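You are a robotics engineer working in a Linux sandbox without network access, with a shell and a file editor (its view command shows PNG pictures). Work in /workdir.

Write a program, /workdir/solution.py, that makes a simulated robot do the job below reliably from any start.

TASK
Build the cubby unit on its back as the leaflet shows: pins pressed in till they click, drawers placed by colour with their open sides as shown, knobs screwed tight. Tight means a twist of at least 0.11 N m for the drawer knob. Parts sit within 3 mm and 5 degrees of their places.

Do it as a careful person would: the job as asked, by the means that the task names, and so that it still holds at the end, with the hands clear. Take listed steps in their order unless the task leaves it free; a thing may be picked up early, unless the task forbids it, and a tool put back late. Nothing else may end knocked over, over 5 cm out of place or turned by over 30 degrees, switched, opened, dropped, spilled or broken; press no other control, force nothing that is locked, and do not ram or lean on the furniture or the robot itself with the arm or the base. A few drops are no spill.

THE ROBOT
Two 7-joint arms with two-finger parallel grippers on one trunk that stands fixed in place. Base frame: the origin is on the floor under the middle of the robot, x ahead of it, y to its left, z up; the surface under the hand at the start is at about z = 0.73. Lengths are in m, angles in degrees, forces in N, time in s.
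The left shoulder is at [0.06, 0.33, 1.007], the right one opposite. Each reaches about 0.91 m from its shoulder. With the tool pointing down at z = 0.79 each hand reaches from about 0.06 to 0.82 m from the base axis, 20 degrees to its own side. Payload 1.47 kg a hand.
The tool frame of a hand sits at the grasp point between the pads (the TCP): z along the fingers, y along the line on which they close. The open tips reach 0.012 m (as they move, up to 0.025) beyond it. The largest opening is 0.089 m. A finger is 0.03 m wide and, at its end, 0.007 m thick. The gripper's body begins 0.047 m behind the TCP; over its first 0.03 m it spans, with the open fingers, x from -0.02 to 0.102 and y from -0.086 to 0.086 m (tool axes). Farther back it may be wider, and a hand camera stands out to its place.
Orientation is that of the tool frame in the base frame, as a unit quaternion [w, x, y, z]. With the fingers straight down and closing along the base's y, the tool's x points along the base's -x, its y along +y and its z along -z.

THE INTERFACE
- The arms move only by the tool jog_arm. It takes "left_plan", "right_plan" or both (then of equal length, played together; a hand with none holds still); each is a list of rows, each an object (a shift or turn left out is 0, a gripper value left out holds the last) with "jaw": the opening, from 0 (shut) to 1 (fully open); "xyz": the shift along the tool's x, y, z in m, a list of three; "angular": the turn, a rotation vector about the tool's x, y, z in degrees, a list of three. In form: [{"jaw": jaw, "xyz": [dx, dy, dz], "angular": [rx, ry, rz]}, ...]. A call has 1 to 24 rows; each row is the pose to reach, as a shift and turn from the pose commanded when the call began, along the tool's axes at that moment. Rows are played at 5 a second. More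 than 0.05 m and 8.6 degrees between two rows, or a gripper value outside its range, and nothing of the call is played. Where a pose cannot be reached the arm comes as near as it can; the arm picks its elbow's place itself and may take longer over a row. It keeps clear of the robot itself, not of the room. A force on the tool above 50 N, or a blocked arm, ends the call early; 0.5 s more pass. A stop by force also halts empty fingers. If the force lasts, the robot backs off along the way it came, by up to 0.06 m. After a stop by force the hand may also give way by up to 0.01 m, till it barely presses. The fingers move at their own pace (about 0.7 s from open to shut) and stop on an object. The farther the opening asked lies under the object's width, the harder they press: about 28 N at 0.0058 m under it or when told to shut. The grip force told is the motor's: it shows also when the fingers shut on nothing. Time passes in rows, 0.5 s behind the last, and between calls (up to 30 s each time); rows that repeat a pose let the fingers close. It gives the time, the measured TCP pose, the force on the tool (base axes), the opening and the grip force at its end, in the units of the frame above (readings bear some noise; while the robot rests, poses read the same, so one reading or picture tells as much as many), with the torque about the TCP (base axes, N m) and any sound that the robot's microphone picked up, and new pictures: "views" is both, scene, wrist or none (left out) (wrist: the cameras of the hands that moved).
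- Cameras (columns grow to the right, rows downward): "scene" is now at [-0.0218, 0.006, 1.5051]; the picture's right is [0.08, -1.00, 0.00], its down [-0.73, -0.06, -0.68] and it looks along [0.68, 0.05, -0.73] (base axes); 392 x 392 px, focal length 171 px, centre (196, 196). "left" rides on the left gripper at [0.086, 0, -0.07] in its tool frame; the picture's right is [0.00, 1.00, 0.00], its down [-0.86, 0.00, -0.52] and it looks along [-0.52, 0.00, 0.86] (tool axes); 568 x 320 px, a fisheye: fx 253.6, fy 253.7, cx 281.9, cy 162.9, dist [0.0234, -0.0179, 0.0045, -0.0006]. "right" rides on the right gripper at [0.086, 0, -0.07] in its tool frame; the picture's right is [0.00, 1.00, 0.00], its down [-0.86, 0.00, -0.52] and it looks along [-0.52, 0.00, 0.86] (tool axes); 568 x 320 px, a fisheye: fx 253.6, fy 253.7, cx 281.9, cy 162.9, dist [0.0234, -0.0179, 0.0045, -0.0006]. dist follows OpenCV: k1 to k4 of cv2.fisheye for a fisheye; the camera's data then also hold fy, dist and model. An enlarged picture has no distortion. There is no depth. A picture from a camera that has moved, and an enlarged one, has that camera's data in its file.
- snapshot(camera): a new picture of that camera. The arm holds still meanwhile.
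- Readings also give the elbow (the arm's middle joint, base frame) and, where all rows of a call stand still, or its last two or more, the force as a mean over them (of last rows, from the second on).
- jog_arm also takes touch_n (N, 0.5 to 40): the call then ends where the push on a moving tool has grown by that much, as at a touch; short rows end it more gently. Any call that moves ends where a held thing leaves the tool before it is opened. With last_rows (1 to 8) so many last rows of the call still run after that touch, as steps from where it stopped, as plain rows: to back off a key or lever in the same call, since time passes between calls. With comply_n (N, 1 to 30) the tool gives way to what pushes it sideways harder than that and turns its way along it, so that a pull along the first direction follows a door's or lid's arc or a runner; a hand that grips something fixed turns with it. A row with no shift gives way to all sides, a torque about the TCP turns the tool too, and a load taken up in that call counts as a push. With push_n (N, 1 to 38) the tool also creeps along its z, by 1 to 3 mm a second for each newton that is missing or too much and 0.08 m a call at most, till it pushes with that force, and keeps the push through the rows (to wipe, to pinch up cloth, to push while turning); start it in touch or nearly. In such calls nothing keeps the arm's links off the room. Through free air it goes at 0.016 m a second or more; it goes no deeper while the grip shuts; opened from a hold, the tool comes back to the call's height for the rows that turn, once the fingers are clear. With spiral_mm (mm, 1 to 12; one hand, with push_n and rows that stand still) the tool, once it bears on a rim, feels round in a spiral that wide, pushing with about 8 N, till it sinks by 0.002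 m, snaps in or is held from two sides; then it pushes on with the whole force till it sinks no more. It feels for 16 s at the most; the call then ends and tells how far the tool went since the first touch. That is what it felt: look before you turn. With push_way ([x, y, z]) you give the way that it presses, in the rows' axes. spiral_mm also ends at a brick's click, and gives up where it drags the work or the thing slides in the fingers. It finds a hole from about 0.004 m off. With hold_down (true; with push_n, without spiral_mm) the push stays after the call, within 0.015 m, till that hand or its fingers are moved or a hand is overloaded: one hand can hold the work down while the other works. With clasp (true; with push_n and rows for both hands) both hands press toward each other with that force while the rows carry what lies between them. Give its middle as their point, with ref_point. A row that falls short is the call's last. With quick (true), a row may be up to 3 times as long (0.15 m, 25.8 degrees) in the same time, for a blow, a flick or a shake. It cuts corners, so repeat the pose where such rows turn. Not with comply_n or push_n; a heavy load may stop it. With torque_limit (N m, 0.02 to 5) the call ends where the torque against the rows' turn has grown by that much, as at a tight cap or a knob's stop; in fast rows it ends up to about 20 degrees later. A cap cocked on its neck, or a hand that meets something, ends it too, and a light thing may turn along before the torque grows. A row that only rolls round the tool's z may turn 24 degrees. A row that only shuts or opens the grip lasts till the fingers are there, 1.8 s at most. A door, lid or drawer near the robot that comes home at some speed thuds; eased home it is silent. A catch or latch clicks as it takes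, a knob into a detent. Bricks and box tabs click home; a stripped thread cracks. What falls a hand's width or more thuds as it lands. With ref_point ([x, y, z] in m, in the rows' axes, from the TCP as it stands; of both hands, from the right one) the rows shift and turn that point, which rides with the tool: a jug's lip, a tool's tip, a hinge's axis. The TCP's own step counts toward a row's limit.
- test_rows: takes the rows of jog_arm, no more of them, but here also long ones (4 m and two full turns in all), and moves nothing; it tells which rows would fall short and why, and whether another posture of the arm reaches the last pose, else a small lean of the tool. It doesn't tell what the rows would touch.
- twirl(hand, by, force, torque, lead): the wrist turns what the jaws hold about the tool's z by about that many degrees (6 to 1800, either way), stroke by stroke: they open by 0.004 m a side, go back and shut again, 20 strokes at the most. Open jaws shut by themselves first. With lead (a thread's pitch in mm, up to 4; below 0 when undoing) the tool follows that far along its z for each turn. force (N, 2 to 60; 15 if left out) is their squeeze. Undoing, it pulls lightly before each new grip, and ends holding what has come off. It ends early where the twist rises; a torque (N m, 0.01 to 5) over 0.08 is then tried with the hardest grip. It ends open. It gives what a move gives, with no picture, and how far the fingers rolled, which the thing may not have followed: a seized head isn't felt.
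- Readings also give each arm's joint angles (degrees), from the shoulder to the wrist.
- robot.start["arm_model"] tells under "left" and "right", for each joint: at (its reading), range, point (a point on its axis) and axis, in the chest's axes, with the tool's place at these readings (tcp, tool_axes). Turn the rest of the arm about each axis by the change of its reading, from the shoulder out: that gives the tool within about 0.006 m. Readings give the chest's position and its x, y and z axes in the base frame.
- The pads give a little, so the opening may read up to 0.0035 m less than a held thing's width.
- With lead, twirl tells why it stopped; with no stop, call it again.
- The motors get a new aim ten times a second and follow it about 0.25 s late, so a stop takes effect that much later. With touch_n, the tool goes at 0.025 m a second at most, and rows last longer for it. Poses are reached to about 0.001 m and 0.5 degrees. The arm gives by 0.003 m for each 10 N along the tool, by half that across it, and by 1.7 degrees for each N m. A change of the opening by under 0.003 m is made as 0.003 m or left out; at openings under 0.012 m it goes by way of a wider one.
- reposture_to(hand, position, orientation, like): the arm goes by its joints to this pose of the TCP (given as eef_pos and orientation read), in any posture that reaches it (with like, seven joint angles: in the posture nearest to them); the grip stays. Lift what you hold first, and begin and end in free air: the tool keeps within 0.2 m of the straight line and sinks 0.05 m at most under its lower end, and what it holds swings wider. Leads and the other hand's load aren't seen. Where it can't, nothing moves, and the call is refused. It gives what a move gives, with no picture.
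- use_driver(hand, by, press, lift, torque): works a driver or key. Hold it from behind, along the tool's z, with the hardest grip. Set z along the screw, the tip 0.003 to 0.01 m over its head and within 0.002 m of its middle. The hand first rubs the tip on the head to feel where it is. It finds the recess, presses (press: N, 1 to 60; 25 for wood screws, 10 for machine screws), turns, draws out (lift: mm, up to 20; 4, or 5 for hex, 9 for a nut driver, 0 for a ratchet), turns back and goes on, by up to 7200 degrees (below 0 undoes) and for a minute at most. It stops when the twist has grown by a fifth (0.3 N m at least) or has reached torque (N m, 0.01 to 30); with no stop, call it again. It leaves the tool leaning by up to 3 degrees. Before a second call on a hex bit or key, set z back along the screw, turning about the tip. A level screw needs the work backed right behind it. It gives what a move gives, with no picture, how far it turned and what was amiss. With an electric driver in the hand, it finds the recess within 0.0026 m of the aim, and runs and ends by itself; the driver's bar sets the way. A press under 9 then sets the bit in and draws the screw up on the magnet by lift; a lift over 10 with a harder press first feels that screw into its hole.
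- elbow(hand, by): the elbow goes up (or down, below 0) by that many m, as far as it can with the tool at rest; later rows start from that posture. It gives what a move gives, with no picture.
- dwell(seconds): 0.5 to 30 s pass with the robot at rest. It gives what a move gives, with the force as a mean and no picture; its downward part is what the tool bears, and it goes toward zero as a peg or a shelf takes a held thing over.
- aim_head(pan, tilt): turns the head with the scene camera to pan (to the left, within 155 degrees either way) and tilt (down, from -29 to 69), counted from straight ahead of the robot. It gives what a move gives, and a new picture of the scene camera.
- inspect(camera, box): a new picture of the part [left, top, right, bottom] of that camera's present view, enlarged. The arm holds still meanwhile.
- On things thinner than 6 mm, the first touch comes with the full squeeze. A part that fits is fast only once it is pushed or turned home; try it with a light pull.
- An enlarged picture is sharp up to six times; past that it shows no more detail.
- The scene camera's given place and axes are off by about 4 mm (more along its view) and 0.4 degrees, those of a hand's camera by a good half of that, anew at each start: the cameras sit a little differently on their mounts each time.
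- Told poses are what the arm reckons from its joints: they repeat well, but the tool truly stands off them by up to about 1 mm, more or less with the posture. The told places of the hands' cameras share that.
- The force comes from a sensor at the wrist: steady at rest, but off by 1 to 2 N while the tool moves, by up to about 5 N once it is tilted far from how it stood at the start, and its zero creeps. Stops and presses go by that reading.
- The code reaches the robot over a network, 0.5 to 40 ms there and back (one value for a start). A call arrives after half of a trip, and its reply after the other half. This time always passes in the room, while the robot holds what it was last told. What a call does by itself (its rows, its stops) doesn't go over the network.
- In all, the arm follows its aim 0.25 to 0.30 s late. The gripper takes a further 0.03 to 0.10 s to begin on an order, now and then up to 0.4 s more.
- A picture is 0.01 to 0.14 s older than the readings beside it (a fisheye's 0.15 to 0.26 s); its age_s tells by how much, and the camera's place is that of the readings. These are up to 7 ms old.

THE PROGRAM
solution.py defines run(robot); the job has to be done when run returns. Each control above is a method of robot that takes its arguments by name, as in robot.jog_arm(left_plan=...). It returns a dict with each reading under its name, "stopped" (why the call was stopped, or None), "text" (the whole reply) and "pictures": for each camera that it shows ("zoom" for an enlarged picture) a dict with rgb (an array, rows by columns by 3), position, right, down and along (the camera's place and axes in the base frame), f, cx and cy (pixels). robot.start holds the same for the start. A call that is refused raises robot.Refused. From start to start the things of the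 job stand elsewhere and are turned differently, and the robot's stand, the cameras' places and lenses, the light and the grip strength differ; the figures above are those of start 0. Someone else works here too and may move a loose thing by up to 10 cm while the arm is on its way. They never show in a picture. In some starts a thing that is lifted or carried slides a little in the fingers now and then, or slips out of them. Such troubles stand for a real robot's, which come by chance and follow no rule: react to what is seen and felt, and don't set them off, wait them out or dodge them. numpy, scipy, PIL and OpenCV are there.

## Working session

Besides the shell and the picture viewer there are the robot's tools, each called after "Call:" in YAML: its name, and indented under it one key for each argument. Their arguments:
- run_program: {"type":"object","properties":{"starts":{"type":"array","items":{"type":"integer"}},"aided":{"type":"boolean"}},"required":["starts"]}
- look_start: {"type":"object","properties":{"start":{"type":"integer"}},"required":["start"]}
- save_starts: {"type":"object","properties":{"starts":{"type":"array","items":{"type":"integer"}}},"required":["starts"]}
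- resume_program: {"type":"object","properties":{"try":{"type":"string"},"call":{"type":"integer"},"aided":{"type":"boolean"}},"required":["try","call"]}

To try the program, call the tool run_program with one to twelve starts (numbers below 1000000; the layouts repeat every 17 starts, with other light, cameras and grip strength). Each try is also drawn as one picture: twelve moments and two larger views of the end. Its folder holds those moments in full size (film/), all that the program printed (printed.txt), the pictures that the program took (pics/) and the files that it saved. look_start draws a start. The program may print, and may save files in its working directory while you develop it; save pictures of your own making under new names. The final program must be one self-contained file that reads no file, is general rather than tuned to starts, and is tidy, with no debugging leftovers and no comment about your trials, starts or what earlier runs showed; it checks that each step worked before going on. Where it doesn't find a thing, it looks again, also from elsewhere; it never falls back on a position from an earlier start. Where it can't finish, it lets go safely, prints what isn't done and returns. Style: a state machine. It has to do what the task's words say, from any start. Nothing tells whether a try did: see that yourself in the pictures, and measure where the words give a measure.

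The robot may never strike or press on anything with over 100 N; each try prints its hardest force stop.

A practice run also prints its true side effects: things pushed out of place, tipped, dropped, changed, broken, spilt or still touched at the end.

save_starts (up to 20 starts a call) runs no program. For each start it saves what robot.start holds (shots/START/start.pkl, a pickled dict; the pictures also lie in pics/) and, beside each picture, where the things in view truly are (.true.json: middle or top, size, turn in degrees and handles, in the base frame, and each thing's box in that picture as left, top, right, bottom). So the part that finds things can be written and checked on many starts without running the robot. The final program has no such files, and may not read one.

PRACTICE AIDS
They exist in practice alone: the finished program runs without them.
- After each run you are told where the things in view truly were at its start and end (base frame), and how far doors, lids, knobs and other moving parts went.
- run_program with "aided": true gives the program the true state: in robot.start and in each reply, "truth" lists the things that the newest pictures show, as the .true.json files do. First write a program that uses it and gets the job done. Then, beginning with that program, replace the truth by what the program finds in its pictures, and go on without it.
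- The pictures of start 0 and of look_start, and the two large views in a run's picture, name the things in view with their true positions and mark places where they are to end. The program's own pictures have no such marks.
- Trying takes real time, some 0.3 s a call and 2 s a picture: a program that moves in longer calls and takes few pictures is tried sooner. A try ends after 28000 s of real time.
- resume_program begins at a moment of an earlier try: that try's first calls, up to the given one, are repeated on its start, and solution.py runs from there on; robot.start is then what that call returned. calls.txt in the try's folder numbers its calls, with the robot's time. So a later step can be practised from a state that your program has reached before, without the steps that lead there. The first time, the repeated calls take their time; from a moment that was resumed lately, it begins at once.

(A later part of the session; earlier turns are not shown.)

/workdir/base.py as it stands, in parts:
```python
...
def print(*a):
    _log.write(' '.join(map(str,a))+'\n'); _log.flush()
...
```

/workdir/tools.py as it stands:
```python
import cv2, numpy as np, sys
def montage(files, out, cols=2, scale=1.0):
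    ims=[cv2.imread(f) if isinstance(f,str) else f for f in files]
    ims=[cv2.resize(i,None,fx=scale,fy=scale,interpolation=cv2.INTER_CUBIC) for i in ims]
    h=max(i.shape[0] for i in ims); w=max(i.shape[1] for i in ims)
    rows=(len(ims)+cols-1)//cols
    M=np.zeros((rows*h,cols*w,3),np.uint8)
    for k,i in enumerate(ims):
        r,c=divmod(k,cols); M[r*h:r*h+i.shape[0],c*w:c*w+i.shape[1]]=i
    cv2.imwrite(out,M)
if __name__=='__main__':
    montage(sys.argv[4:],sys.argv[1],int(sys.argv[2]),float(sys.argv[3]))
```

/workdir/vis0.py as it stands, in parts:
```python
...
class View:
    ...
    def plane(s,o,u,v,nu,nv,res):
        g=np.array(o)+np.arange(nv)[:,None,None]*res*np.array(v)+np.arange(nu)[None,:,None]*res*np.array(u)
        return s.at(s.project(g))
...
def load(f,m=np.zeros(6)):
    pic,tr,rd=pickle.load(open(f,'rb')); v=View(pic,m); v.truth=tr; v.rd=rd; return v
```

```bash
cd /workdir; D=$(ls -d runs/* | tail -1); cut -c1-620 $D/log.txt | grep -v ^stopped | sed "s/the force on the tool changed by as much as was asked.*/TOUCH/"; cat > m3.py <<E
from vis0 import *
from tools import montage
def grid(im,res,step=0.01):
    im=np.clip(255*(im/255)**0.5,0,255).astype(np.uint8)[...,::-1].copy(); k=step/res
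    for i in range(int(im.shape[1]/k)+1):
        cv2.line(im,(int(i*k),0),(int(i*k),6 if i%5 else 14),(0,0,255),1)
    for i in range(int(im.shape[0]/k)+1):
        cv2.line(im,(0,int(i*k)),(6 if i%5 else 14,int(i*k)),(0,0,255),1)
    return im
L=[]
for n in [100,65,35,14]:
    v=load('$D/prof%d.pkl'%n)
    L.append(grid(v.plane([0.45,0.14,1.15],[1,0,0],[0,0,-1],400,400,0.0005),0.0005))
L+=[cv2.resize(cv2.imread(f),None,fx=.7,fy=.7) for f in ['$D/knhand.png','$D/kn_on100.png','runs/008_start0/pinhand.png','runs/008_start0/drhand.png']]
L+=[cv2.resize(cv2.imread(f),(400,400)) for f in ['runs/008_start0/unit.png','runs/008_start0/pinhand2.png']]
montage(L,'tmp/a.png',4,1)
E
python3 m3.py
```

```text
knob grip 318.6 [0.4951, -0.2512, 0.7721] [0.2, -0.4, -0.1] [0.06, 0.04, -0.01] 0.0236 []
   err [ 0.7 -0.1  0.6] [-0.6  0.1 -0.4] [-0.32 -0.   -0.  ]
 down 327.3 [0.622, 0.0005, 0.8702] [0.0, -0.2, 0.1] [0.04, 0.0, -0.01] 0.0236 ["stopped in row 5 (right hand): TOUCH
 start 329.4 [0.6219, 0.0014, 0.8699] [-1.5, -1.3, 5.0] [-0.04, 0.06, 0.01] 0.0236 []
 twirl 388.0 [0.6218, 0.0015, 0.8695] [-0.1, -0.2, -0.3] [0.03, -0.02, -0.01] 0.0352 ['fingers rolled: 900.0', 'strokes: 7']
['head pan, tilt: [4.3, 47.2]', 'fingers rolled: 900.0', 'strokes: 7'] [28.6, 42.4, 3.1, 71.9, -2.5, 66.6, 5.8]
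 twirl 447.1 [0.6236, 0.0001, 0.8697] [-0.2, -0.2, -0.4] [0.04, -0.02, -0.01] 0.0355 ['fingers rolled: 900.0', 'strokes: 7']
['head pan, tilt: [4.3, 47.2]', 'fingers rolled: 900.0', 'strokes: 7'] [25.7, 43.0, 7.5, 71.2, -6.3, 67.3, 8.3]
 twirl 472.8 [0.6234, 0.0013, 0.8695] [0.5, -0.4, -0.6] [0.08, 0.07, -0.01] 0.0355 ['fingers rolled: 290.0', 'strokes: 4', 'stopped: the twist at the wrist rose to the torque asked for']
['fingers rolled: 290.0', 'strokes: 4', 'stopped: the twist at the wrist rose to the torque asked for'] [33.1, 43.1, -3.8, 70.7, 2.2, 67.5, 70.1]
knob grip 483.7 [0.4943, -0.1955, 0.7726] [0.1, -0.2, -1.0] [0.06, 0.03, -0.01] 0.024 []
   err [-0.5 -0.4  0. ] [ 0.6 -0.3  0.3] [ 0.  0. -0.]
 down 490.8 [0.559, -0.0672, 0.8705] [0.0, -0.1, -0.4] [0.06, -0.01, 0.0] 0.024 ["stopped in row 5 (right hand): TOUCH
 start 492.9 [0.5588, -0.0663, 0.8702] [-2.3, 0.1, 4.6] [0.0, 0.03, 0.02] 0.024 []
 twirl 543.1 [0.5583, -0.0661, 0.8683] [0.2, 0.0, -0.4] [0.03, 0.03, -0.01] 0.0352 ['fingers rolled: 900.0', 'strokes: 6']
['head pan, tilt: [4.3, 47.2]', 'fingers rolled: 900.0', 'strokes: 6'] [53.3, 26.5, -29.7, 102.3, 16.7, 55.3, 170.7]
 twirl 602.0 [0.5577, -0.0681, 0.8673] [0.3, 0.1, -0.7] [-0.01, 0.04, -0.01] 0.0352 ['fingers rolled: 900.0', 'strokes: 6']
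['head pan, tilt: [4.3, 47.2]', 'fingers rolled: 900.0', 'strokes: 6'] [53.4, 25.7, -29.6, 103.7, 16.5, 53.7, 170.7]
 twirl 635.3 [0.558, -0.0672, 0.8676] [0.3, 0.0, -0.6] [0.0, 0.05, -0.02] 0.0352 ['fingers rolled: 300.0', 'strokes: 4', 'stopped: the twist at the wrist rose to the torque asked for']
['fingers rolled: 300.0', 'strokes: 4', 'stopped: the twist at the wrist rose to the torque asked for'] [41.2, 23.7, -15.5, 103.8, 8.8, 52.7, 70.8]
[('side panel', [0.59, -0.1, 0.785], 90.0), ('side panel', [0.59, 0.1, 0.785], 90.0), ('shelf board', [0.526, 0.0, 0.789], -90.0), ('shelf board', [0.591, 0.0, 0.789], -90.0), ('shelf board', [0.654, 0.0, 0.789], -90.0), ('divider', [0.622, 0.034, 0.785], 90.0), ('divider', [0.623, -0.033, 0.785], 90.0), ('divider', [0.558, -0.033, 0.785], 90.0), ('small red drawer', [0.805, -0.258, 0.756], 91.0), ('small yellow drawer', [0.622, 0.001, 0.798], -89.0), ('small blue drawer', [0.627, -0.192, 0.786], 92.0), ('small green drawer', [0.558, -0.067, 0.798], -88.0), ('drawer knob', [0.558, -0.067, 0.845], -88.0), ('lockin
```

View /workdir/tmp/a.png

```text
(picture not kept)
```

```bash
cd /workdir
cat > m4.py <<'E'
from vis0 import *
from tools import montage
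import json
s=pickle.load(open('shots/2/start.pkl','rb'))
for k in [2,13]:
    s=pickle.load(open(f'shots/{k}/start.pkl','rb'))
    L=[]
    for c,z in [('right',0.742),('left',0.742)]:
        v=View(s['pictures'][c]); im=v.plane([0.9,0.55,z],[0,-1,0],[-1,0,0],800,467,0.0015)[...,::-1].astype(np.uint8).copy()
        for i in range(13): cv2.line(im,(int((0.05+i*0.1)/0.0015),0),(int((0.05+i*0.1)/0.0015),10),(0,0,255))
        for i in range(8): cv2.line(im,(0,int(i*0.1/0.0015)),(10,int(i*0.1/0.0015)),(0,0,255))
        L.append(im)
    montage(L,'tmp/a.png',2,1); break
for k in range(17):
    s=pickle.load(open(f'shots/{k}/start.pkl','rb'))
    t=json.load(open(f'shots/{k}/pics/000_scene.true.json'))['things'][0]['centre']
    print(k,np.round(np.array(t[:2])+[0.15,-0.27],3),s['left_eef_pos'],s['right_eef_pos'],s['left_orientation'],s['chest position'],s['head pan, tilt'],round(s['pictures']['left']['f']),round(s['pictures']['right']['f']))
E
python3 m4.py
```

```text
0 [0.59 0.  ] [0.4445, 0.13, 1.0198] [0.4395, -0.2583, 1.0089] [0.0, -0.001, 1.0, 0.0] [-0.0, 0.0002, 1.007] [4.3, 47.2] 254 254
1 [ 0.54 -0.05] [0.3705, 0.1266, 1.0772] [0.371, -0.2766, 1.0889] [0.0, -0.001, 1.0, 0.0] [0.0, -0.0, 1.007] [-7.6, 51.0] 254 254
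2 [0.59 0.  ] [0.3811, 0.0914, 1.0656] [0.3975, -0.2364, 1.089] [0.0, -0.002, 1.0, 0.0] [0.0003, -0.0001, 1.007] [-1.0, 52.4] 254 254
3 [ 0.59 -0.05] [0.4448, 0.1273, 0.9904] [0.4896, -0.3221, 0.9908] [0.0, 0.0, 1.0, 0.0] [0.0, -0.0001, 1.0071] [-5.3, 63.3] 254 254
4 [0.54 0.  ] [0.4491, 0.1105, 1.0143] [0.4088, -0.2183, 1.0409] [0.001, -0.002, 1.0, -0.001] [0.0, 0.0, 1.007] [-3.4, 45.3] 254 254
5 [0.49 0.05] [0.413, 0.2087, 1.057] [0.4242, -0.1857, 1.0747] [0.0, 0.0, 1.0, 0.0] [0.0, 0.0002, 1.007] [1.1, 54.7] 254 254
6 [ 0.49 -0.1 ] [0.4591, 0.0583, 1.0161] [0.4083, -0.3119, 1.0329] [0.0, 0.0, 1.0, 0.0] [0.0, 0.0001, 1.007] [-8.7, 55.7] 254 254
7 [0.44 0.  ] [0.4412, 0.14, 1.0312] [0.4341, -0.2623, 1.0298] [0.0, -0.001, 1.0, 0.0] [0.0001, -0.0, 1.0069] [-0.4, 57.2] 254 254
8 [0.49 0.05] [0.413, 0.2088, 1.089] [0.4387, -0.1473, 1.0247] [0.0, -0.001, 1.0, 0.0] [0.0002, -0.0001, 1.007] [5.8, 56.2] 254 254
9 [ 0.49 -0.1 ] [0.4588, 0.0658, 1.0282] [0.4964, -0.4043, 0.9929] [0.002, 0.0, 1.0, -0.001] [0.0001, -0.0001, 1.0068] [-13.0, 44.6] 254 254
10 [ 0.59 -0.05] [0.4352, 0.157, 1.0173] [0.5248, -0.3443, 1.0216] [0.0, 0.0, 1.0, 0.0] [0.0001, 0.0001, 1.0071] [-2.7, 52.1] 254 254
11 [0.59 0.  ] [0.4392, 0.1464, 1.0186] [0.4187, -0.1973, 1.0788] [0.0, 0.0, 1.0, 0.0] [-0.0001, -0.0, 1.0069] [-2.1, 52.2] 254 254
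12 [ 0.54 -0.05] [0.3819, 0.085, 1.088] [0.4724, -0.3787, 1.0809] [0.0, 0.0, 1.0, 0.0] [-0.0001, 0.0001, 1.0069] [-2.4, 50.6] 254 254
13 [ 0.59 -0.05] [0.3794, 0.0975, 1.0828] [0.3911, -0.2471, 1.089] [0.0, -0.001, 1.0, 0.0] [0.0001, 0.0001, 1.0072] [-5.2, 51.9] 254 254
14 [ 0.59 -0.05] [0.4473, 0.1174, 0.9929] [0.3853, -0.2573, 1.0895] [0.001, -0.001, 1.0, -0.001] [0.0, 0.0001, 1.007] [-3.7, 51.7] 254 254
15 [ 0.59 -0.05] [0.4566, 0.0767, 1.0135] [0.3946, -0.2415, 1.0792] [0.0, 0.0, 1.0, 0.0] [-0.0002, 0.0001, 1.0069] [-8.1, 43.6] 254 254
16 [0.59 0.05] [0.4136, 0.2081, 1.0732] [0.4095, -0.2156, 1.0422] [0.0, 0.0, 1.0, 0.0] [0.0001, 0.0001, 1.0069] [9.9, 51.8] 254 254
```

View /workdir/tmp/a.png

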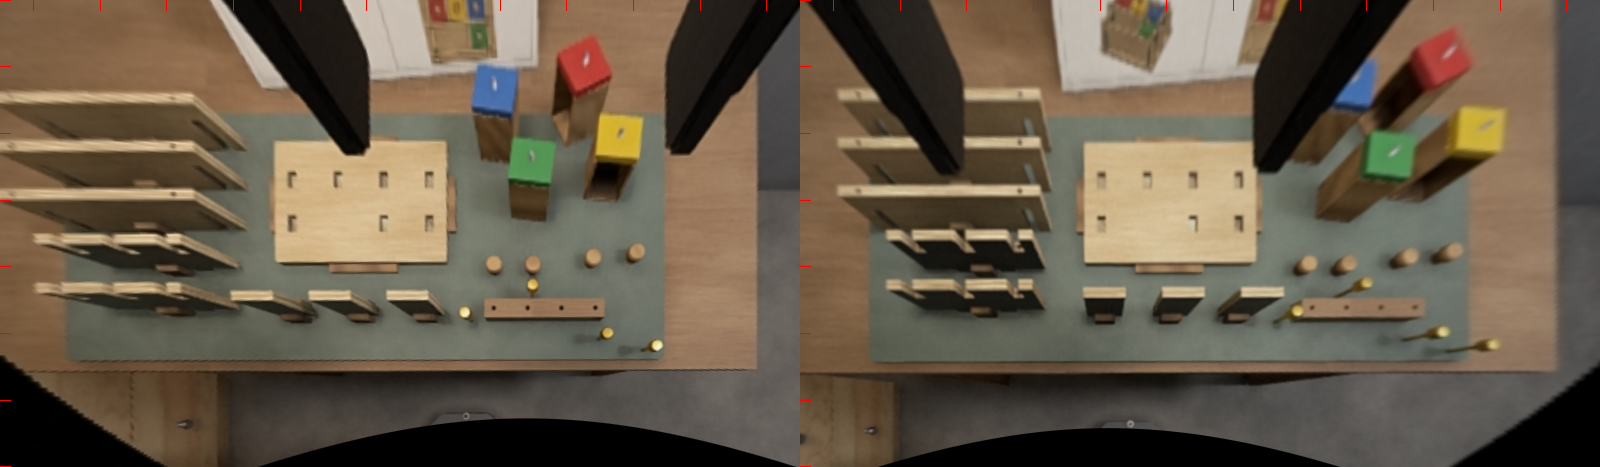

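```bash
cd /workdir; mkdir -p parts; cat > parts/00_head.py <<'E'
"""Builds the cubby unit on its back panel as the leaflet shows.

Poses are 4 x 4 matrices in the base frame, lengths are in m, angles in degrees.
The unit's frame lies in the middle of the back panel's upper face.
"""
import itertools
from collections import namedtuple

import cv2
import numpy as np
from numpy.linalg import inv, norm
from scipy import ndimage
from scipy.optimize import least_squares
from scipy.spatial.transform import Rotation

X, Y, Z = np.eye(3)


class Trouble(Exception):
    """A step did not go as it should."""


# ---------------------------------------------------------------- geometry

def shift(*offset):
    pose = np.eye(4)
    pose[:3, 3] = np.ravel(offset)
    return pose


def turn(axis, degrees=1.0):
    pose = np.eye(4)
    pose[:3, :3] = Rotation.from_rotvec(np.radians(degrees) * np.asarray(axis, float)).as_matrix()
    return pose


def raised(pose, height):
    return shift(0, 0, height) @ pose


def apply(pose, points):
    return np.asarray(points) @ pose[:3, :3].T + pose[:3, 3]


def unit(vector):
    return vector / np.maximum(norm(vector, axis=-1, keepdims=True), 1e-9)


def rotvec(pose):
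    return Rotation.from_matrix(pose[:3, :3]).as_rotvec(degrees=True)


def bearing(vector):
    return np.degrees(np.arctan2(vector[1], vector[0]))


def angle_between(a, b):
    return np.degrees(np.arctan2(norm(np.cross(a, b)), np.dot(a, b)))


def wrapped(degrees):
    return (degrees + 180) % 360 - 180


def frame(origin, y_axis, z_axis):
    """The pose with this z axis whose y axis is as near to the given one as can be."""
    z_axis = unit(np.asarray(z_axis, float))
    x_axis = unit(np.cross(y_axis, z_axis))
    pose = shift(origin)
    pose[:3, :3] = np.column_stack([x_axis, np.cross(z_axis, x_axis), z_axis])
    return pose


class Solids:
    """A set of boxes and of cylinders round their own z axis."""

    def __init__(self, centre, axes, half, is_round):
        self.centre, self.axes, self.half, self.is_round = centre, axes, half, is_round

    @classmethod
    def of(cls, *spans, is_round=False):
        """Each span is (x from, x to, y from, y to, z from, z to)."""
        spans = np.array(spans, float).reshape(-1, 3, 2)
        count = len(spans)
        return cls(spans.mean(2), np.tile(np.eye(3), (count, 1, 1)),
                   abs(spans[..., 1] - spans[..., 0]) / 2, np.full(count, is_round))

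    def fields(self):
        return self.centre, self.axes, self.half, self.is_round

    def __len__(self):
        return len(self.centre)

    def __add__(self, other):
        return Solids(*map(np.concatenate, zip(self.fields(), other.fields())))

    def __getitem__(self, which):
        return Solids(*(field[which] for field in self.fields()))

    def at(self, pose):
        return Solids(apply(pose, self.centre), pose[:3, :3] @ self.axes, self.half, self.is_round)

    def extent(self, directions):
        """How far each solid reaches from its centre along its (solids, ..., 3) directions."""
        local = abs(directions.reshape(len(self), -1, 3) @ self.axes) * self.half[:, None]
        across = np.where(self.is_round[:, None], np.hypot(local[..., 0], local[..., 1]),
                          local[..., 0] + local[..., 1])
        return (across + local[..., 2]).reshape(directions.shape[:-1])

    def bounds(self):
        extent = self.extent(np.tile(np.eye(3), (len(self), 1, 1)))
        return self.centre - extent, self.centre + extent

    def bottom(self):
        return self.bounds()[0][:, 2].min()

    def gap(self, other, sweep=np.zeros(3), horizon=0.03):
        """The least gap to other solids while these move by sweep; the horizon at most."""
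        (low, high), (other_low, other_high) = self.bounds(), other.bounds()
        low, high = low + np.minimum(sweep, 0) - horizon, high + np.maximum(sweep, 0) + horizon
        i, j = np.nonzero(((low[:, None] < other_high) & (high[:, None] > other_low)).all(2))
        if not len(i):
            return horizon
        a, b = self[i], other[j]
        between = b.centre - a.centre - sweep / 2
        own, theirs = a.axes.transpose(0, 2, 1), b.axes.transpose(0, 2, 1)
        axes = unit(np.concatenate([own, theirs, np.cross(own[:, :, None], theirs[:, None]).reshape(-1, 9, 3),
                                    np.cross(own, sweep), (between * [1, 1, 0])[:, None]], 1))
        gaps = abs((axes * between[:, None]).sum(2)) - a.extent(axes) - b.extent(axes) - abs(axes @ sweep) / 2
        return min(horizon, np.where(norm(axes, axis=2) > 0.5, gaps, -1).max(1).min())

    def hide(self, eye, points, grown=-0.0004):
        """Which points lie behind or in these solids, seen from the eye."""
        half = self.half * np.where(self.is_round[:, None], [0.85, 0.85, 1], 1) + grown
        start = np.einsum('ni,nij->nj', eye - self.centre, self.axes)[:, None]
        way = (points - eye) @ self.axes
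        way = np.where(abs(way) < 1e-9, 1e-9, way)
        near, far = (-half[:, None] - start) / way, (half[:, None] - start) / way
        enter, leave = np.minimum(near, far).max(2), np.maximum(near, far).min(2)
        return ((enter < leave) & (enter < 1) & (leave > 0)).any(0)
E
cat > parts/20_rig.py <<'E'


# ---------------------------------------------------------------- arms

FULL_OPENING = 0.0888
CAMERA = np.array([0.086, 0, -0.07])
FINGERS_DOWN = turn(Y, 180)


def tip_length(opening):
    """How far the finger tips reach beyond the TCP."""
    return np.interp(opening, [0, 0.0137, 0.0268, 0.04, 0.0532, 0.0708, FULL_OPENING],
                     [0.0243, 0.0255, 0.0254, 0.0242, 0.0227, 0.0186, 0.0124])


def fingers(opening, widest=None):
    """The room that the fingers take between two openings, in the tool frame."""
    widest = widest or opening
    inner, outer, tip, root = opening / 2, widest / 2, tip_length(opening), tip_length(widest) - 0.04
    one = np.array([(-0.015, 0.015, inner, outer + 0.007, root, tip),
                    (-0.009, 0.009, inner + 0.007, outer + 0.0145, root, tip - 0.008),
                    (-0.014, 0.014, inner + 0.003, outer + 0.021, root - 0.016, tip - 0.04),
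                    (-0.014, 0.014, inner + 0.003, outer + 0.04, root - 0.045, tip - 0.052)])
    return Solids.of(*one, *(one * [1, 1, -1, -1, 1, 1]))


PALM = Solids.of((-0.028, 0.028, -0.054, 0.054, -0.1, -0.045))
HAND = PALM + Solids.of((-0.04, 0.04, -0.054, 0.054, -0.2, -0.1), (-0.065, 0.065, -0.065, 0.065, -0.31, -0.2),
                        (-0.057, -0.03, -0.02, 0.02, -0.12, -0.076), (0.07, 0.104, -0.018, 0.018, -0.1, -0.055),
                        (0.03, 0.09, -0.008, 0.008, -0.125, -0.085))


class Rig:
    """The robot, its newest readings and its two arms."""

    def __init__(self, robot):
        self.robot = robot
        self.readings = dict(robot.start)
        self.arms = [Arm(self, side) for side in ('left', 'right')]

    def call(self, tool, **arguments):
        try:
            reply = getattr(self.robot, tool)(**arguments)
        except self.robot.Refused as refusal:
            raise Trouble(f'{tool} was refused: {refusal}') from refusal
        self.readings.update(reply)
        return reply

    def other(self, arm):
        return self.arms[arm is self.arms[0]]


class Arm:
    """One arm. It keeps track of the commanded pose, from which the rows count."""

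    def __init__(self, rig, side):
        self.rig, self.side = rig, side
        model = rig.readings['arm_model'][side]
        points, tool_z = np.array(model['point']), np.array(model['tool_axes'][2])
        wrist_to_tcp = np.array(model['tcp']) - points[5]
        self.shoulder = points[0] + rig.readings['chest position']
        self.length = norm(points[3] - points[0]) + norm(points[4] - points[3])
        self.hand_length = wrist_to_tcp @ tool_z
        self.wrist_offset = norm(np.cross(wrist_to_tcp, tool_z))
        self.roll_sense = -np.sign(np.dot(model['axis'][6], tool_z))
        self.outward = np.sign(self.shoulder[1])
        self.aim = self.pose
        self.mount = np.zeros(6)

    def reading(self, name):
        return self.rig.readings[f'{self.side}_{name}']

    @property
    def pose(self):
        pose = shift(self.reading('eef_pos'))
        pose[:3, :3] = Rotation.from_quat(np.roll(self.reading('orientation'), -1)).as_matrix()
        return pose

    @property
    def opening(self):
        return self.reading('grip_width')

    @property
    def roll(self):
        """The last joint's angle, counted like the hand's turn about the vertical."""
        return self.roll_sense * self.reading('joint angles')[6]

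    def attitude(self, pose, near=0.0):
        """The tool's lean as a rotation vector, and the roll of the wrist that it roughly takes."""
        lean = unit(np.cross(-Z, pose[:3, 2])) * angle_between(-Z, pose[:3, 2])
        heading = bearing(turn(-lean)[:3, :3] @ pose[:3, 0])
        return lean, near + wrapped(heading - bearing(pose[:3, 3] - self.shoulder) - near)

    def effort(self, pose):
        """How awkward a pose is for this arm; infinite where it is out of reach."""
        to_hand = pose[:3, 3] - self.hand_length * pose[:3, 2] - self.shoulder
        depth = to_hand @ pose[:3, 2]
        slack = self.length - np.hypot(depth, norm(to_hand - depth * pose[:3, 2]) - self.wrist_offset)
        roll = abs(self.attitude(pose)[1])
        if slack < 0.012 or roll > 160:
            return np.inf
        return max(0, 0.06 - slack) * 60 + max(0, roll - 115) / 20

    def path(self, goals, step=0.048, degrees=8.3):
        """Rows along straight lines through the goals; the wrist turns the way that it is free to."""
        rows, last = [], self.aim
        lean, roll = self.attitude(last, self.roll)
        for goal in goals:
            small_turn = norm(rotvec(inv(last) @ goal)) < 15
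            next_lean, next_roll = self.attitude(goal, roll if small_turn else 0)
            start, end = last[:3, 3], goal[:3, 3]
            heading = roll + bearing(start - self.shoulder)
            swing = next_roll + bearing(end - self.shoulder) - heading
            count = int(np.ceil(max(norm(end - start) / step, 1e-6,
                                    1.1 * np.hypot(swing, norm(next_lean - lean)) / degrees)))
            for share in np.arange(1, count + 1) / count:
                rows.append(shift(start + share * (end - start)) @ turn(lean + share * (next_lean - lean))
                            @ turn(Z, heading + share * swing + 180) @ FINGERS_DOWN)
            last, lean, roll = goal, next_lean, next_roll
        return rows

    def plan(self, poses, opening=None):
        rows = [{'xyz': step[:3, 3].tolist(), 'angular': rotvec(step).tolist()}
                for step in (inv(self.aim) @ pose for pose in poses)]
        if opening is not None:
            for row in rows:
                row['jaw'] = float(np.clip(opening / FULL_OPENING, 0, 1))
        return {f'{self.side}_plan': rows}

    def play(self, poses, opening=None, **options):
        """Plays rows until they end or a stop comes, and gives the last reply."""
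        while True:
            count = next((k for k, pose in enumerate(poses[:24])
                          if norm(rotvec(inv(self.aim) @ pose)) > 170), 24)
            batch, poses = poses[:max(count, 1)], poses[max(count, 1):]
            reply = self.rig.call('jog_arm', **self.plan(batch, opening), **options)
            self.follow(batch, reply, options)
            if reply['stopped'] or not poses:
                return reply

    def follow(self, batch, reply, options):
        """Updates the commanded pose after a call."""
        lag = inv(batch[-1]) @ self.pose
        if reply['stopped'] and "on the row's line" in reply['stopped']:
            way = unit(batch[-1][:3, 3] - self.aim[:3, 3])
            self.aim = shift(way * (way @ (self.pose[:3, 3] - self.aim[:3, 3]))) @ self.aim
        elif reply['stopped'] or 'push_n' in options or norm(lag[:3, 3]) > 0.012:
            self.aim = self.pose
        elif norm(self.reading('contact_force')) < 3:
            self.aim = batch[-1] @ shift(0.25 * lag[:3, 3]) @ turn(rotvec(lag), 0.25)
        else:
            self.aim = batch[-1]

    def can_reach(self, goals):
        """Whether the arm would get through these poses."""
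        rows = self.path(goals, step=0.3, degrees=70)
        steps, last, total = [], self.aim, np.zeros(3)
        for row in rows:
            turned = rotvec(inv(self.aim) @ row)
            size = norm(turned)
            total = min((unit(turned) * (size + k) for k in (0, -360)), key=lambda v: norm(v - total))
            steps.append({'xyz': (inv(self.aim) @ row)[:3, 3].tolist(), 'angular': total.tolist()})
        reply = self.rig.call('test_rows', **{f'{self.side}_plan': steps[:24]})
        return 'fall short' not in reply['text']

    def move(self, *goals, opening=None, settle=0):
        """Goes through the goals in free air, with a beat at each corner."""
        corners = [pose for goal in goals[:-1] for pose in (goal, goal)]
        reply = self.play(self.path(corners + [goals[-1]] * (1 + settle)), opening)
        if reply['stopped'] or norm(self.pose[:3, 3] - goals[-1][:3, 3]) > 0.006:
            raise Trouble(f'the {self.side} hand did not get there: {reply["stopped"]}')

    def feel(self, goal, force):
        """Creeps to the goal and stops at a touch."""
        return self.play(self.path([goal], step=0.005), touch_n=force)

    def press(self, force, rows=4, **options):
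        """Pushes straight down with a force."""
        return self.play([self.aim] * rows, push_n=force, push_way=(-self.aim[2, :3]).tolist(), **options)

    def jaws(self, opening):
        return self.play([self.aim], opening)
E
cat > ex.py <<'E'
import pickle
_log=open('log.txt','w')
def log(*a): _log.write(' '.join(map(str,a))+'\n'); _log.flush()
def view_pose(target,azimuth,slant,distance):
    tool=turn(Z,azimuth+180)@turn(Y,19-slant)@FINGERS_DOWN
    eye=np.array(target)+distance*(turn(Z,azimuth)@turn(Y,slant))[:3,2]
    return shift(eye-tool[:3,:3]@CAMERA)@tool
def run(robot):
    rig=Rig(robot); L,R=rig.arms
    T=robot.start['truth']
    kit=np.array([t for t in T if t['name']=='side panel'][0]['centre'])+[0.15,-0.27,-0.027]
    log('kit',kit)
    n=[0]
    def snap(arm,name,box=(142,0,422,280)):
        o=rig.call('inspect',camera=arm.side,box=list(box))
        pickle.dump((o['pictures']['zoom'],o.get('truth'),dict(side=arm.side,pose=arm.pose,opening=arm.opening,kit=kit)),open(name+'.pkl','wb'))
    def look(arm,name,t,roll,slant,d):
        t=kit+t
        az=bearing(t-arm.shoulder)+roll
        for s in [slant,slant+10,slant+20,slant-10,slant-20]:
            p=view_pose(t,az,s,d)
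            if arm.effort(p)<4: break
        arm.move(p,settle=2); snap(arm,name); log(name,s,arm.reading('joint angles'),rig.readings['t'])
    def park(arm):
        arm.move(shift(0.33,0.42*arm.outward,1.05)@turn(Z,90*arm.outward)@FINGERS_DOWN)
    park(L)
    look(R,'rc0',[0,0,0],125,25,0.27)
    look(R,'rc1',[0,0,0],30,5,0.27)
    look(R,'rc2',[0,0,0],-70,20,0.27)
    look(R,'rs0',[-0.13,-0.29,0],-80,20,0.32)
    look(R,'rs1',[0.09,-0.29,0],-110,25,0.32)
    look(R,'rs2',[0.09,-0.31,0],110,25,0.32)
    look(R,'rs3',[-0.13,-0.31,0],80,20,0.32)
    park(R)
    look(L,'ls0',[-0.03,0.29,0],-110,20,0.36)
    look(L,'ls1',[0.22,0.0,0.05],-140,35,0.36)
    look(L,'lc0',[0,0,0],-125,25,0.27)
    look(L,'lc1',[0,0,0],-30,5,0.27)
    look(L,'lc2',[0,0,0],70,20,0.27)
    look(L,'ls2',[-0.14,0.02,0],0,15,0.32)
    def truth():
        return [(t['name'],t['centre'],t['yaw'],t['tilt']) for t in rig.readings['truth']]
    base=truth()
    def diff(tag):
        nonlocal base
        now=truth(); log(tag,rig.readings['t'],[t for t in now if t not in base], 'tcp',L.reading('eef_pos'),L.opening); base=now
    jobs=[([-0.15,0.27,0.066],[0,-0.1],180,0.008),([-0.09,0.27,0.066],[0,0.1],180,0.008),([-0.03,0.3,0.058],[-0.064,0],90,0.07),([0.03,0.3,0.058],[0,0],90,0.07),([0.09,0.3,0.058],[0.064,0],90,0.07)]
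    for k,(src,dst,yaw,depth) in enumerate(jobs):
      try:
        G=shift(0,0,-0.005)@turn(X,-15)@FINGERS_DOWN@turn(Z,-90) if False else shift(0,0,-0.005)
        lean=turn(Y,-15) if k==0 else np.eye(4)
        flip=turn(Z,180) if k==0 else np.eye(4)
        lean=turn(Y,15) if k==0 else np.eye(4)
        pick=shift(kit+src)@turn(Z,90)@G@lean@FINGERS_DOWN
        put=shift(kit+[*dst,0.07])@turn(Z,yaw)@G@lean@FINGERS_DOWN
        L.move(raised(pick,0.1),opening=0.03,settle=1); snap(L,f'hover{k}',(162,10,402,250)); diff('hover')
        L.move(pick); L.jaws(0); snap(L,f'grip{k}',(162,0,402,240)); diff('grip')
        L.move(raised(pick,0.105),raised(put,0.095),raised(put,depth+0.005),settle=1); snap(L,f'held{k}',(162,0,402,240)); diff('held')
        o=L.feel(raised(put,-0.003),12); log(' down',((L.pose-put)[:3,3]*1e3).round(1),o['stopped'] and o['stopped'][:60])
        if L.pose[2,3]>put[2,3]+0.002:
            o=L.press(10,spiral_mm=4); log(' spiral',((L.pose-put)[:3,3]*1e3).round(1),o['stopped'] and o['stopped'][:90])
            if L.pose[2,3]>put[2,3]+0.002:
                o=L.feel(raised(L.aim,put[2,3]-L.pose[2,3]-0.003),12); log(' down',((L.pose-put)[:3,3]*1e3).round(1))
        L.jaws(0.025); L.move(raised(L.aim,0.1)); diff('placed')
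      except Trouble as e:
        log('TROUBLE',e,L.opening,rig.readings['text'][-400:]); snap(L,f'trouble{k}'); diff('after'); break
E
cat parts/00_head.py parts/20_rig.py ex.py > solution.py
```

```text
(no output)
```

Call:
run_program:
  starts: [1,7]
  aided: true

```text
start 1: the program ran to its end; ended at 120 s after 71 calls; force stops 0; side effects: none; picture: runs/010_start1/film.png
truly, at the start (base frame, m): side panel middle [0.39, 0.22, 0.781], turned 0.0 degrees; side panel middle [0.45, 0.22, 0.781], turned 0.0 degrees; shelf board middle [0.51, 0.25, 0.777], turned -90.0 degrees; shelf board middle [0.57, 0.25, 0.777], turned -90.0 degrees; shelf board middle [0.63, 0.25, 0.777], turned -90.0 degrees; divider middle [0.38, 0.045, 0.781], turned 0.0 degrees; divider middle [0.38, -0.05, 0.781], turned 0.0 degrees; divider middle [0.38, -0.145, 0.781], turned 0.0 degrees; small red drawer middle [0.657, -0.341, 0.786], turned -72.0 degrees; small yellow drawer middle [0.53, -0.355, 0.786], turned -95.0 degrees; small blue drawer middle [0.62, -0.265, 0.786], turned -100.0 degrees; small green drawer middle [0.536, -0.246, 0.786], turned -109.0 degrees; drawer knob middle [0.414, -0.243, 0.753], turned -16.0 degrees; locking pin middle [0.36, -0.233, 0.763], turned 78.0 degrees; drawer knob middle [0.409, -0.307, 0.753], turned -5.0 degrees; locking pin middle [0.314, -0.279, 0.766], turned 24.0 degrees
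truly, at the end (base frame, m): side panel middle [0.541, -0.149, 0.785], turned 90.0 degrees; side panel middle [0.54, 0.051, 0.785], turned 90.0 degrees; shelf board middle [0.476, -0.05, 0.789], turned -89.0 degrees; shelf board middle [0.54, -0.049, 0.789], turned -89.0 degrees; shelf board middle [0.63, 0.25, 0.777], turned -90.0 degrees; divider middle [0.38, 0.045, 0.781], turned 0.0 degrees; divider middle [0.38, -0.05, 0.781], turned 0.0 degrees; divider middle [0.38, -0.145, 0.781], turned 0.0 degrees; small red drawer middle [0.657, -0.341, 0.786], turned -72.0 degrees; small yellow drawer middle [0.53, -0.355, 0.786], turned -95.0 degrees; small blue drawer middle [0.62, -0.265, 0.786], turned -100.0 degrees; small green drawer middle [0.536, -0.246, 0.786], turned -109.0 degrees; drawer knob middle [0.414, -0.243, 0.753], turned -16.0 degrees; locking pin middle [0.36, -0.233, 0.763], turned 77.0 degrees; drawer knob middle [0.409, -0.307, 0.753], turned -5.0 degrees; locking pin middle [0.314, -0.279, 0.766], turned 24.0 degrees

start 7: the program ran to its end; ended at 53 s after 36 calls; force stops 0; side effects: none; picture: runs/010_start7/film.png
truly, at the start (base frame, m): side panel middle [0.29, 0.27, 0.781], turned 0.0 degrees; side panel middle [0.35, 0.27, 0.781], turned 0.0 degrees; shelf board middle [0.41, 0.3, 0.777], turned -90.0 degrees; shelf board middle [0.47, 0.3, 0.777], turned -90.0 degrees; shelf board middle [0.53, 0.3, 0.777], turned -90.0 degrees; divider middle [0.28, 0.095, 0.781], turned 0.0 degrees; divider middle [0.28, 0.0, 0.781], turned 0.0 degrees; divider middle [0.28, -0.095, 0.781], turned 0.0 degrees; small red drawer middle [0.556, -0.326, 0.786], turned 20.0 degrees; small yellow drawer middle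 [0.43, -0.305, 0.786], turned -95.0 degrees; small blue drawer middle [0.537, -0.198, 0.786], turned 82.0 degrees; small green drawer middle [0.43, -0.215, 0.786], turned -82.0 degrees; drawer knob middle [0.374, -0.153, 0.753], turned -12.0 degrees; locking pin middle [0.28, -0.161, 0.766], turned 176.0 degrees; drawer knob middle [0.366, -0.236, 0.753], turned 56.0 degrees; locking pin middle [0.209, -0.236, 0.745], turned -80.0 degrees
truly, at the end (base frame, m): side panel middle [0.395, 0.004, 0.793], turned 67.0 degrees; side panel middle [0.35, 0.27, 0.781], turned 0.0 degrees; shelf board middle [0.41, 0.3, 0.777], turned -90.0 degrees; shelf board middle [0.47, 0.3, 0.777], turned -90.0 degrees; shelf board middle [0.53, 0.3, 0.777], turned -90.0 degrees; divider middle [0.28, 0.095, 0.781], turned 0.0 degrees; divider middle [0.28, 0.0, 0.781], turned 0.0 degrees; divider middle [0.28, -0.095, 0.781], turned 0.0 degrees; small red drawer middle [0.556, -0.326, 0.786], turned 20.0 degrees; small yellow drawer middle [0.43, -0.305, 0.786], turned -95.0 degrees; small blue drawer middle [0.537, -0.198, 0.786], turned 82.0 degrees; small green drawer middle [0.43, -0.215, 0.786], turned -82.0 degrees; drawer knob middle [0.374, -0.153, 0.753], turned -12.0 degrees; locking pin middle [0.28, -0.161, 0.766], turned 176.0 degrees; drawer knob middle [0.366, -0.236, 0.753], turned 56.0 degrees; locking pin middle [0.209, -0.236, 0.745], turned -80.0 degrees
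```

```bash
cd /workdir; for D in $(ls -d runs/* | tail -2); do echo $D; cut -c1-260 $D/log.txt; done
```

```text
runs/010_start1
kit [ 0.54  -0.05   0.754]
rc0 25 [83.2, 21.7, -55.6, 105.7, 14.7, 59.1, -132.5] 5.3
rc1 5 [98.7, 15.4, -77.3, 120.6, 32.1, 48.5, -57.0] 8.9
rc2 20 [86.3, 45.6, -78.4, 95.1, 46.3, 78.9, 40.4] 12.7
rs0 20 [103.3, 47.0, -125.1, 133.5, 38.1, 81.5, 41.7] 15.3
rs1 25 [50.0, 39.9, -79.1, 92.6, 45.6, 82.6, 76.7] 17.2
rs2 25 [42.8, 20.7, -46.7, 95.3, 9.9, 68.4, -112.1] 26.1
rs3 20 [44.3, -30.2, -38.5, 135.6, -20.5, 70.3, -58.2] 28.1
ls0 20 [43.0, -6.8, -25.4, 114.5, -4.2, 71.4, -102.4] 31.6
ls1 45 [52.8, 32.4, -15.3, 69.8, -13.9, 63.2, -123.0] 34.2
lc0 25 [49.3, 24.3, -9.1, 90.7, -1.5, 62.1, -121.8] 35.8
lc1 5 [52.4, 14.9, -20.1, 108.0, 17.6, 48.0, -45.7] 39.4
lc2 20 [64.0, 34.9, -37.0, 80.1, 22.2, 72.6, 56.7] 43.2
ls2 15 [72.8, 1.5, -26.4, 113.0, 0.9, 61.6, -0.7] 46.3
hover 48.5 [] tcp [0.3899, 0.2197, 0.9145] 0.0296
grip 50.8 [] tcp [0.3903, 0.2203, 0.8154] 0.012
held 55.6 [('side panel', [0.54, -0.15, 0.798], 90.0, 0)] tcp [0.5393, -0.15, 0.8322] 0.012
 down [ 0.  -0.5  0.1] None
placed 59.2 [('side panel', [0.54, -0.15, 0.785], 90.0, 0)] tcp [0.54, -0.1502, 0.9166] 0.0248
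hover 62.5 [] tcp [0.4488, 0.2194, 0.9148] 0.0296
grip 64.9 [] tcp [0.4501, 0.22, 0.8148] 0.012
held 69.4 [('side panel', [0.539, 0.05, 0.798], 90.0, 1)] tcp [0.5389, 0.05, 0.8319] 0.012
 down [-0.3 -0.2 -0. ] None
placed 73.3 [('side panel', [0.54, 0.05, 0.785], 90.0, 0)] tcp [0.5389, 0.0496, 0.9158] 0.0248
hover 76.5 [] tcp [0.5093, 0.2498, 0.9073] 0.0296
grip 79.0 [] tcp [0.5099, 0.2508, 0.8072] 0.012
held 82.3 [('shelf board', [0.476, -0.051, 0.863], -90.0, 0)] tcp [0.4753, -0.0502, 0.893] 0.012
 down [ 0.1  0.  -0. ] None
placed 88.6 [('shelf board', [0.476, -0.051, 0.789], -90.0, 0)] tcp [0.4761, -0.0497, 0.9149] 0.0252
hover 90.9 [] tcp [0.5703, 0.2499, 0.9063] 0.0304
grip 93.2 [('locking pin', [0.36, -0.233, 0.763], 77.0, 35)] tcp [0.5699, 0.25, 0.8065] 0.012
held 96.6 [('shelf board', [0.54, -0.05, 0.86], -90.0, 0)] tcp [0.5398, -0.0499, 0.8929] 0.012
 down [ 0.6 -0.5  2.9] None
 spiral [0.4 1.5 1.1] None
TROUBLE the left hand did not get there: None 0.0252  0.1, 0.1]
right_moment: [-0.01, 0.02, 0.0]
right_grip_width: 0.0888
right_grasp_force: 0.0
right_joint angles: [36.2, -51.5, -35.1, 134.9, -26.7, 90.8, -77.5]
right_elbow: [-0.0861, -0.474, 1.2231]
left joints allow a turn about the tool's z of: [130.0, -250.0]
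chest position: [0.0001, -0.0, 1.007]
chest axes: [[1.0, 0.0, -0.0001], [0.0, 1.0, 0.0], [0.0001, 0.0, 1.0]]
head pan, tilt: [-7.6, 51.0]
after 120.1 [('side panel', [0.541, -0.149, 0.785], 90.0, 0), ('side panel', [0.54, 0.051, 0.785], 90.0, 0), ('shelf board', [0.476, -0.05, 0.789], -89.0, 0), ('shelf board', [0.54, -0.049, 0.789], -89.0, 0)] tcp [0.5459, -0.0386, 0.914] 0.0252
runs/010_start7
kit [0.44  0.    0.754]
rc0 25 [153.5, -14.0, -104.2, 117.5, -22.2, 58.4, -105.8] 5.2
rc1 5 [143.0, 16.9, -110.7, 131.2, 33.4, 48.1, -59.3] 8.8
rc2 20 [109.9, 39.6, -86.0, 108.8, 42.5, 73.9, 39.6] 12.6
rs0 20 [131.9, 58.4, -143.5, 148.3, 31.5, 85.9, 40.9] 15.2
rs1 25 [89.7, 24.3, -102.5, 117.0, 31.6, 71.4, 80.0] 17.2
rs2 25 [126.6, 8.1, -119.1, 118.9, 1.3, 63.5, -105.7] 24.5
rs3 20 [145.3, 55.3, -147.0, 149.1, 25.9, 82.1, -102.9] 26.5
ls0 20 [23.3, -27.3, -8.6, 133.3, -5.1, 73.5, -99.5] 29.8
ls1 35 [36.7, 17.6, 3.6, 83.5, -14.4, 69.5, -124.7] 32.4
lc0 25 [37.7, 3.6, 7.6, 118.5, -7.0, 55.1, -116.9] 34.1
lc1 5 [31.2, -5.7, 4.2, 132.4, 12.6, 42.6, -44.2] 37.7
lc2 20 [33.4, 8.5, 6.9, 111.3, -0.2, 60.5, 69.4] 41.5
ls2 15 [44.9, -18.5, 6.7, 133.2, 2.5, 61.1, -2.0] 44.7
hover 46.8 [] tcp [0.29, 0.2701, 0.915] 0.0296
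grip 49.2 [] tcp [0.2895, 0.2699, 0.8148] 0.0121
TROUBLE the left hand did not get there: stopped in row 16 (left hand): the held thing left the tool; the commanded pose is now the measured one 0.0 , 136.3, 13.8, 84.0, -123.6]
right_elbow: [-0.0332, -0.198, 1.2569]
left joints allow a turn about the tool's z of: [230.0, -130.0]
chest position: [0.0001, -0.0, 1.0069]
chest axes: [[1.0, -0.0001, 0.0001], [0.0001, 1.0, -0.0001], [-0.0001, 0.0001, 1.0]]
head pan, tilt: [-0.4, 57.2]
heard: thud
stopped in row 16 (left hand): the held thing left the tool; the commanded pose is now the measured one
after 53.0 [('side panel', [0.395, 0.004, 0.793], 67.0, 0)] tcp [0.4232, -0.0585, 0.9141] 0.0
```

```bash
cd /workdir; sed -i 's/if L.pose\[2,3\]>put\[2,3\]+0.002:\n            o=L.press/XX/' ex.py; python3 - <<'E'
s=open('/workdir/ex.py').read()
s=s.replace("""        if L.pose[2,3]>put[2,3]+0.002:
            o=L.press""","""        if L.pose[2,3]>put[2,3]+0.0065:
            o=L.press""")
s=s.replace("rig.readings['text'][-400:]","rig.readings['text'][-10:]")
open('/workdir/ex.py','w').write(s)
E
cat parts/00_head.py parts/20_rig.py ex.py > solution.py
```

```text
(no output)
```

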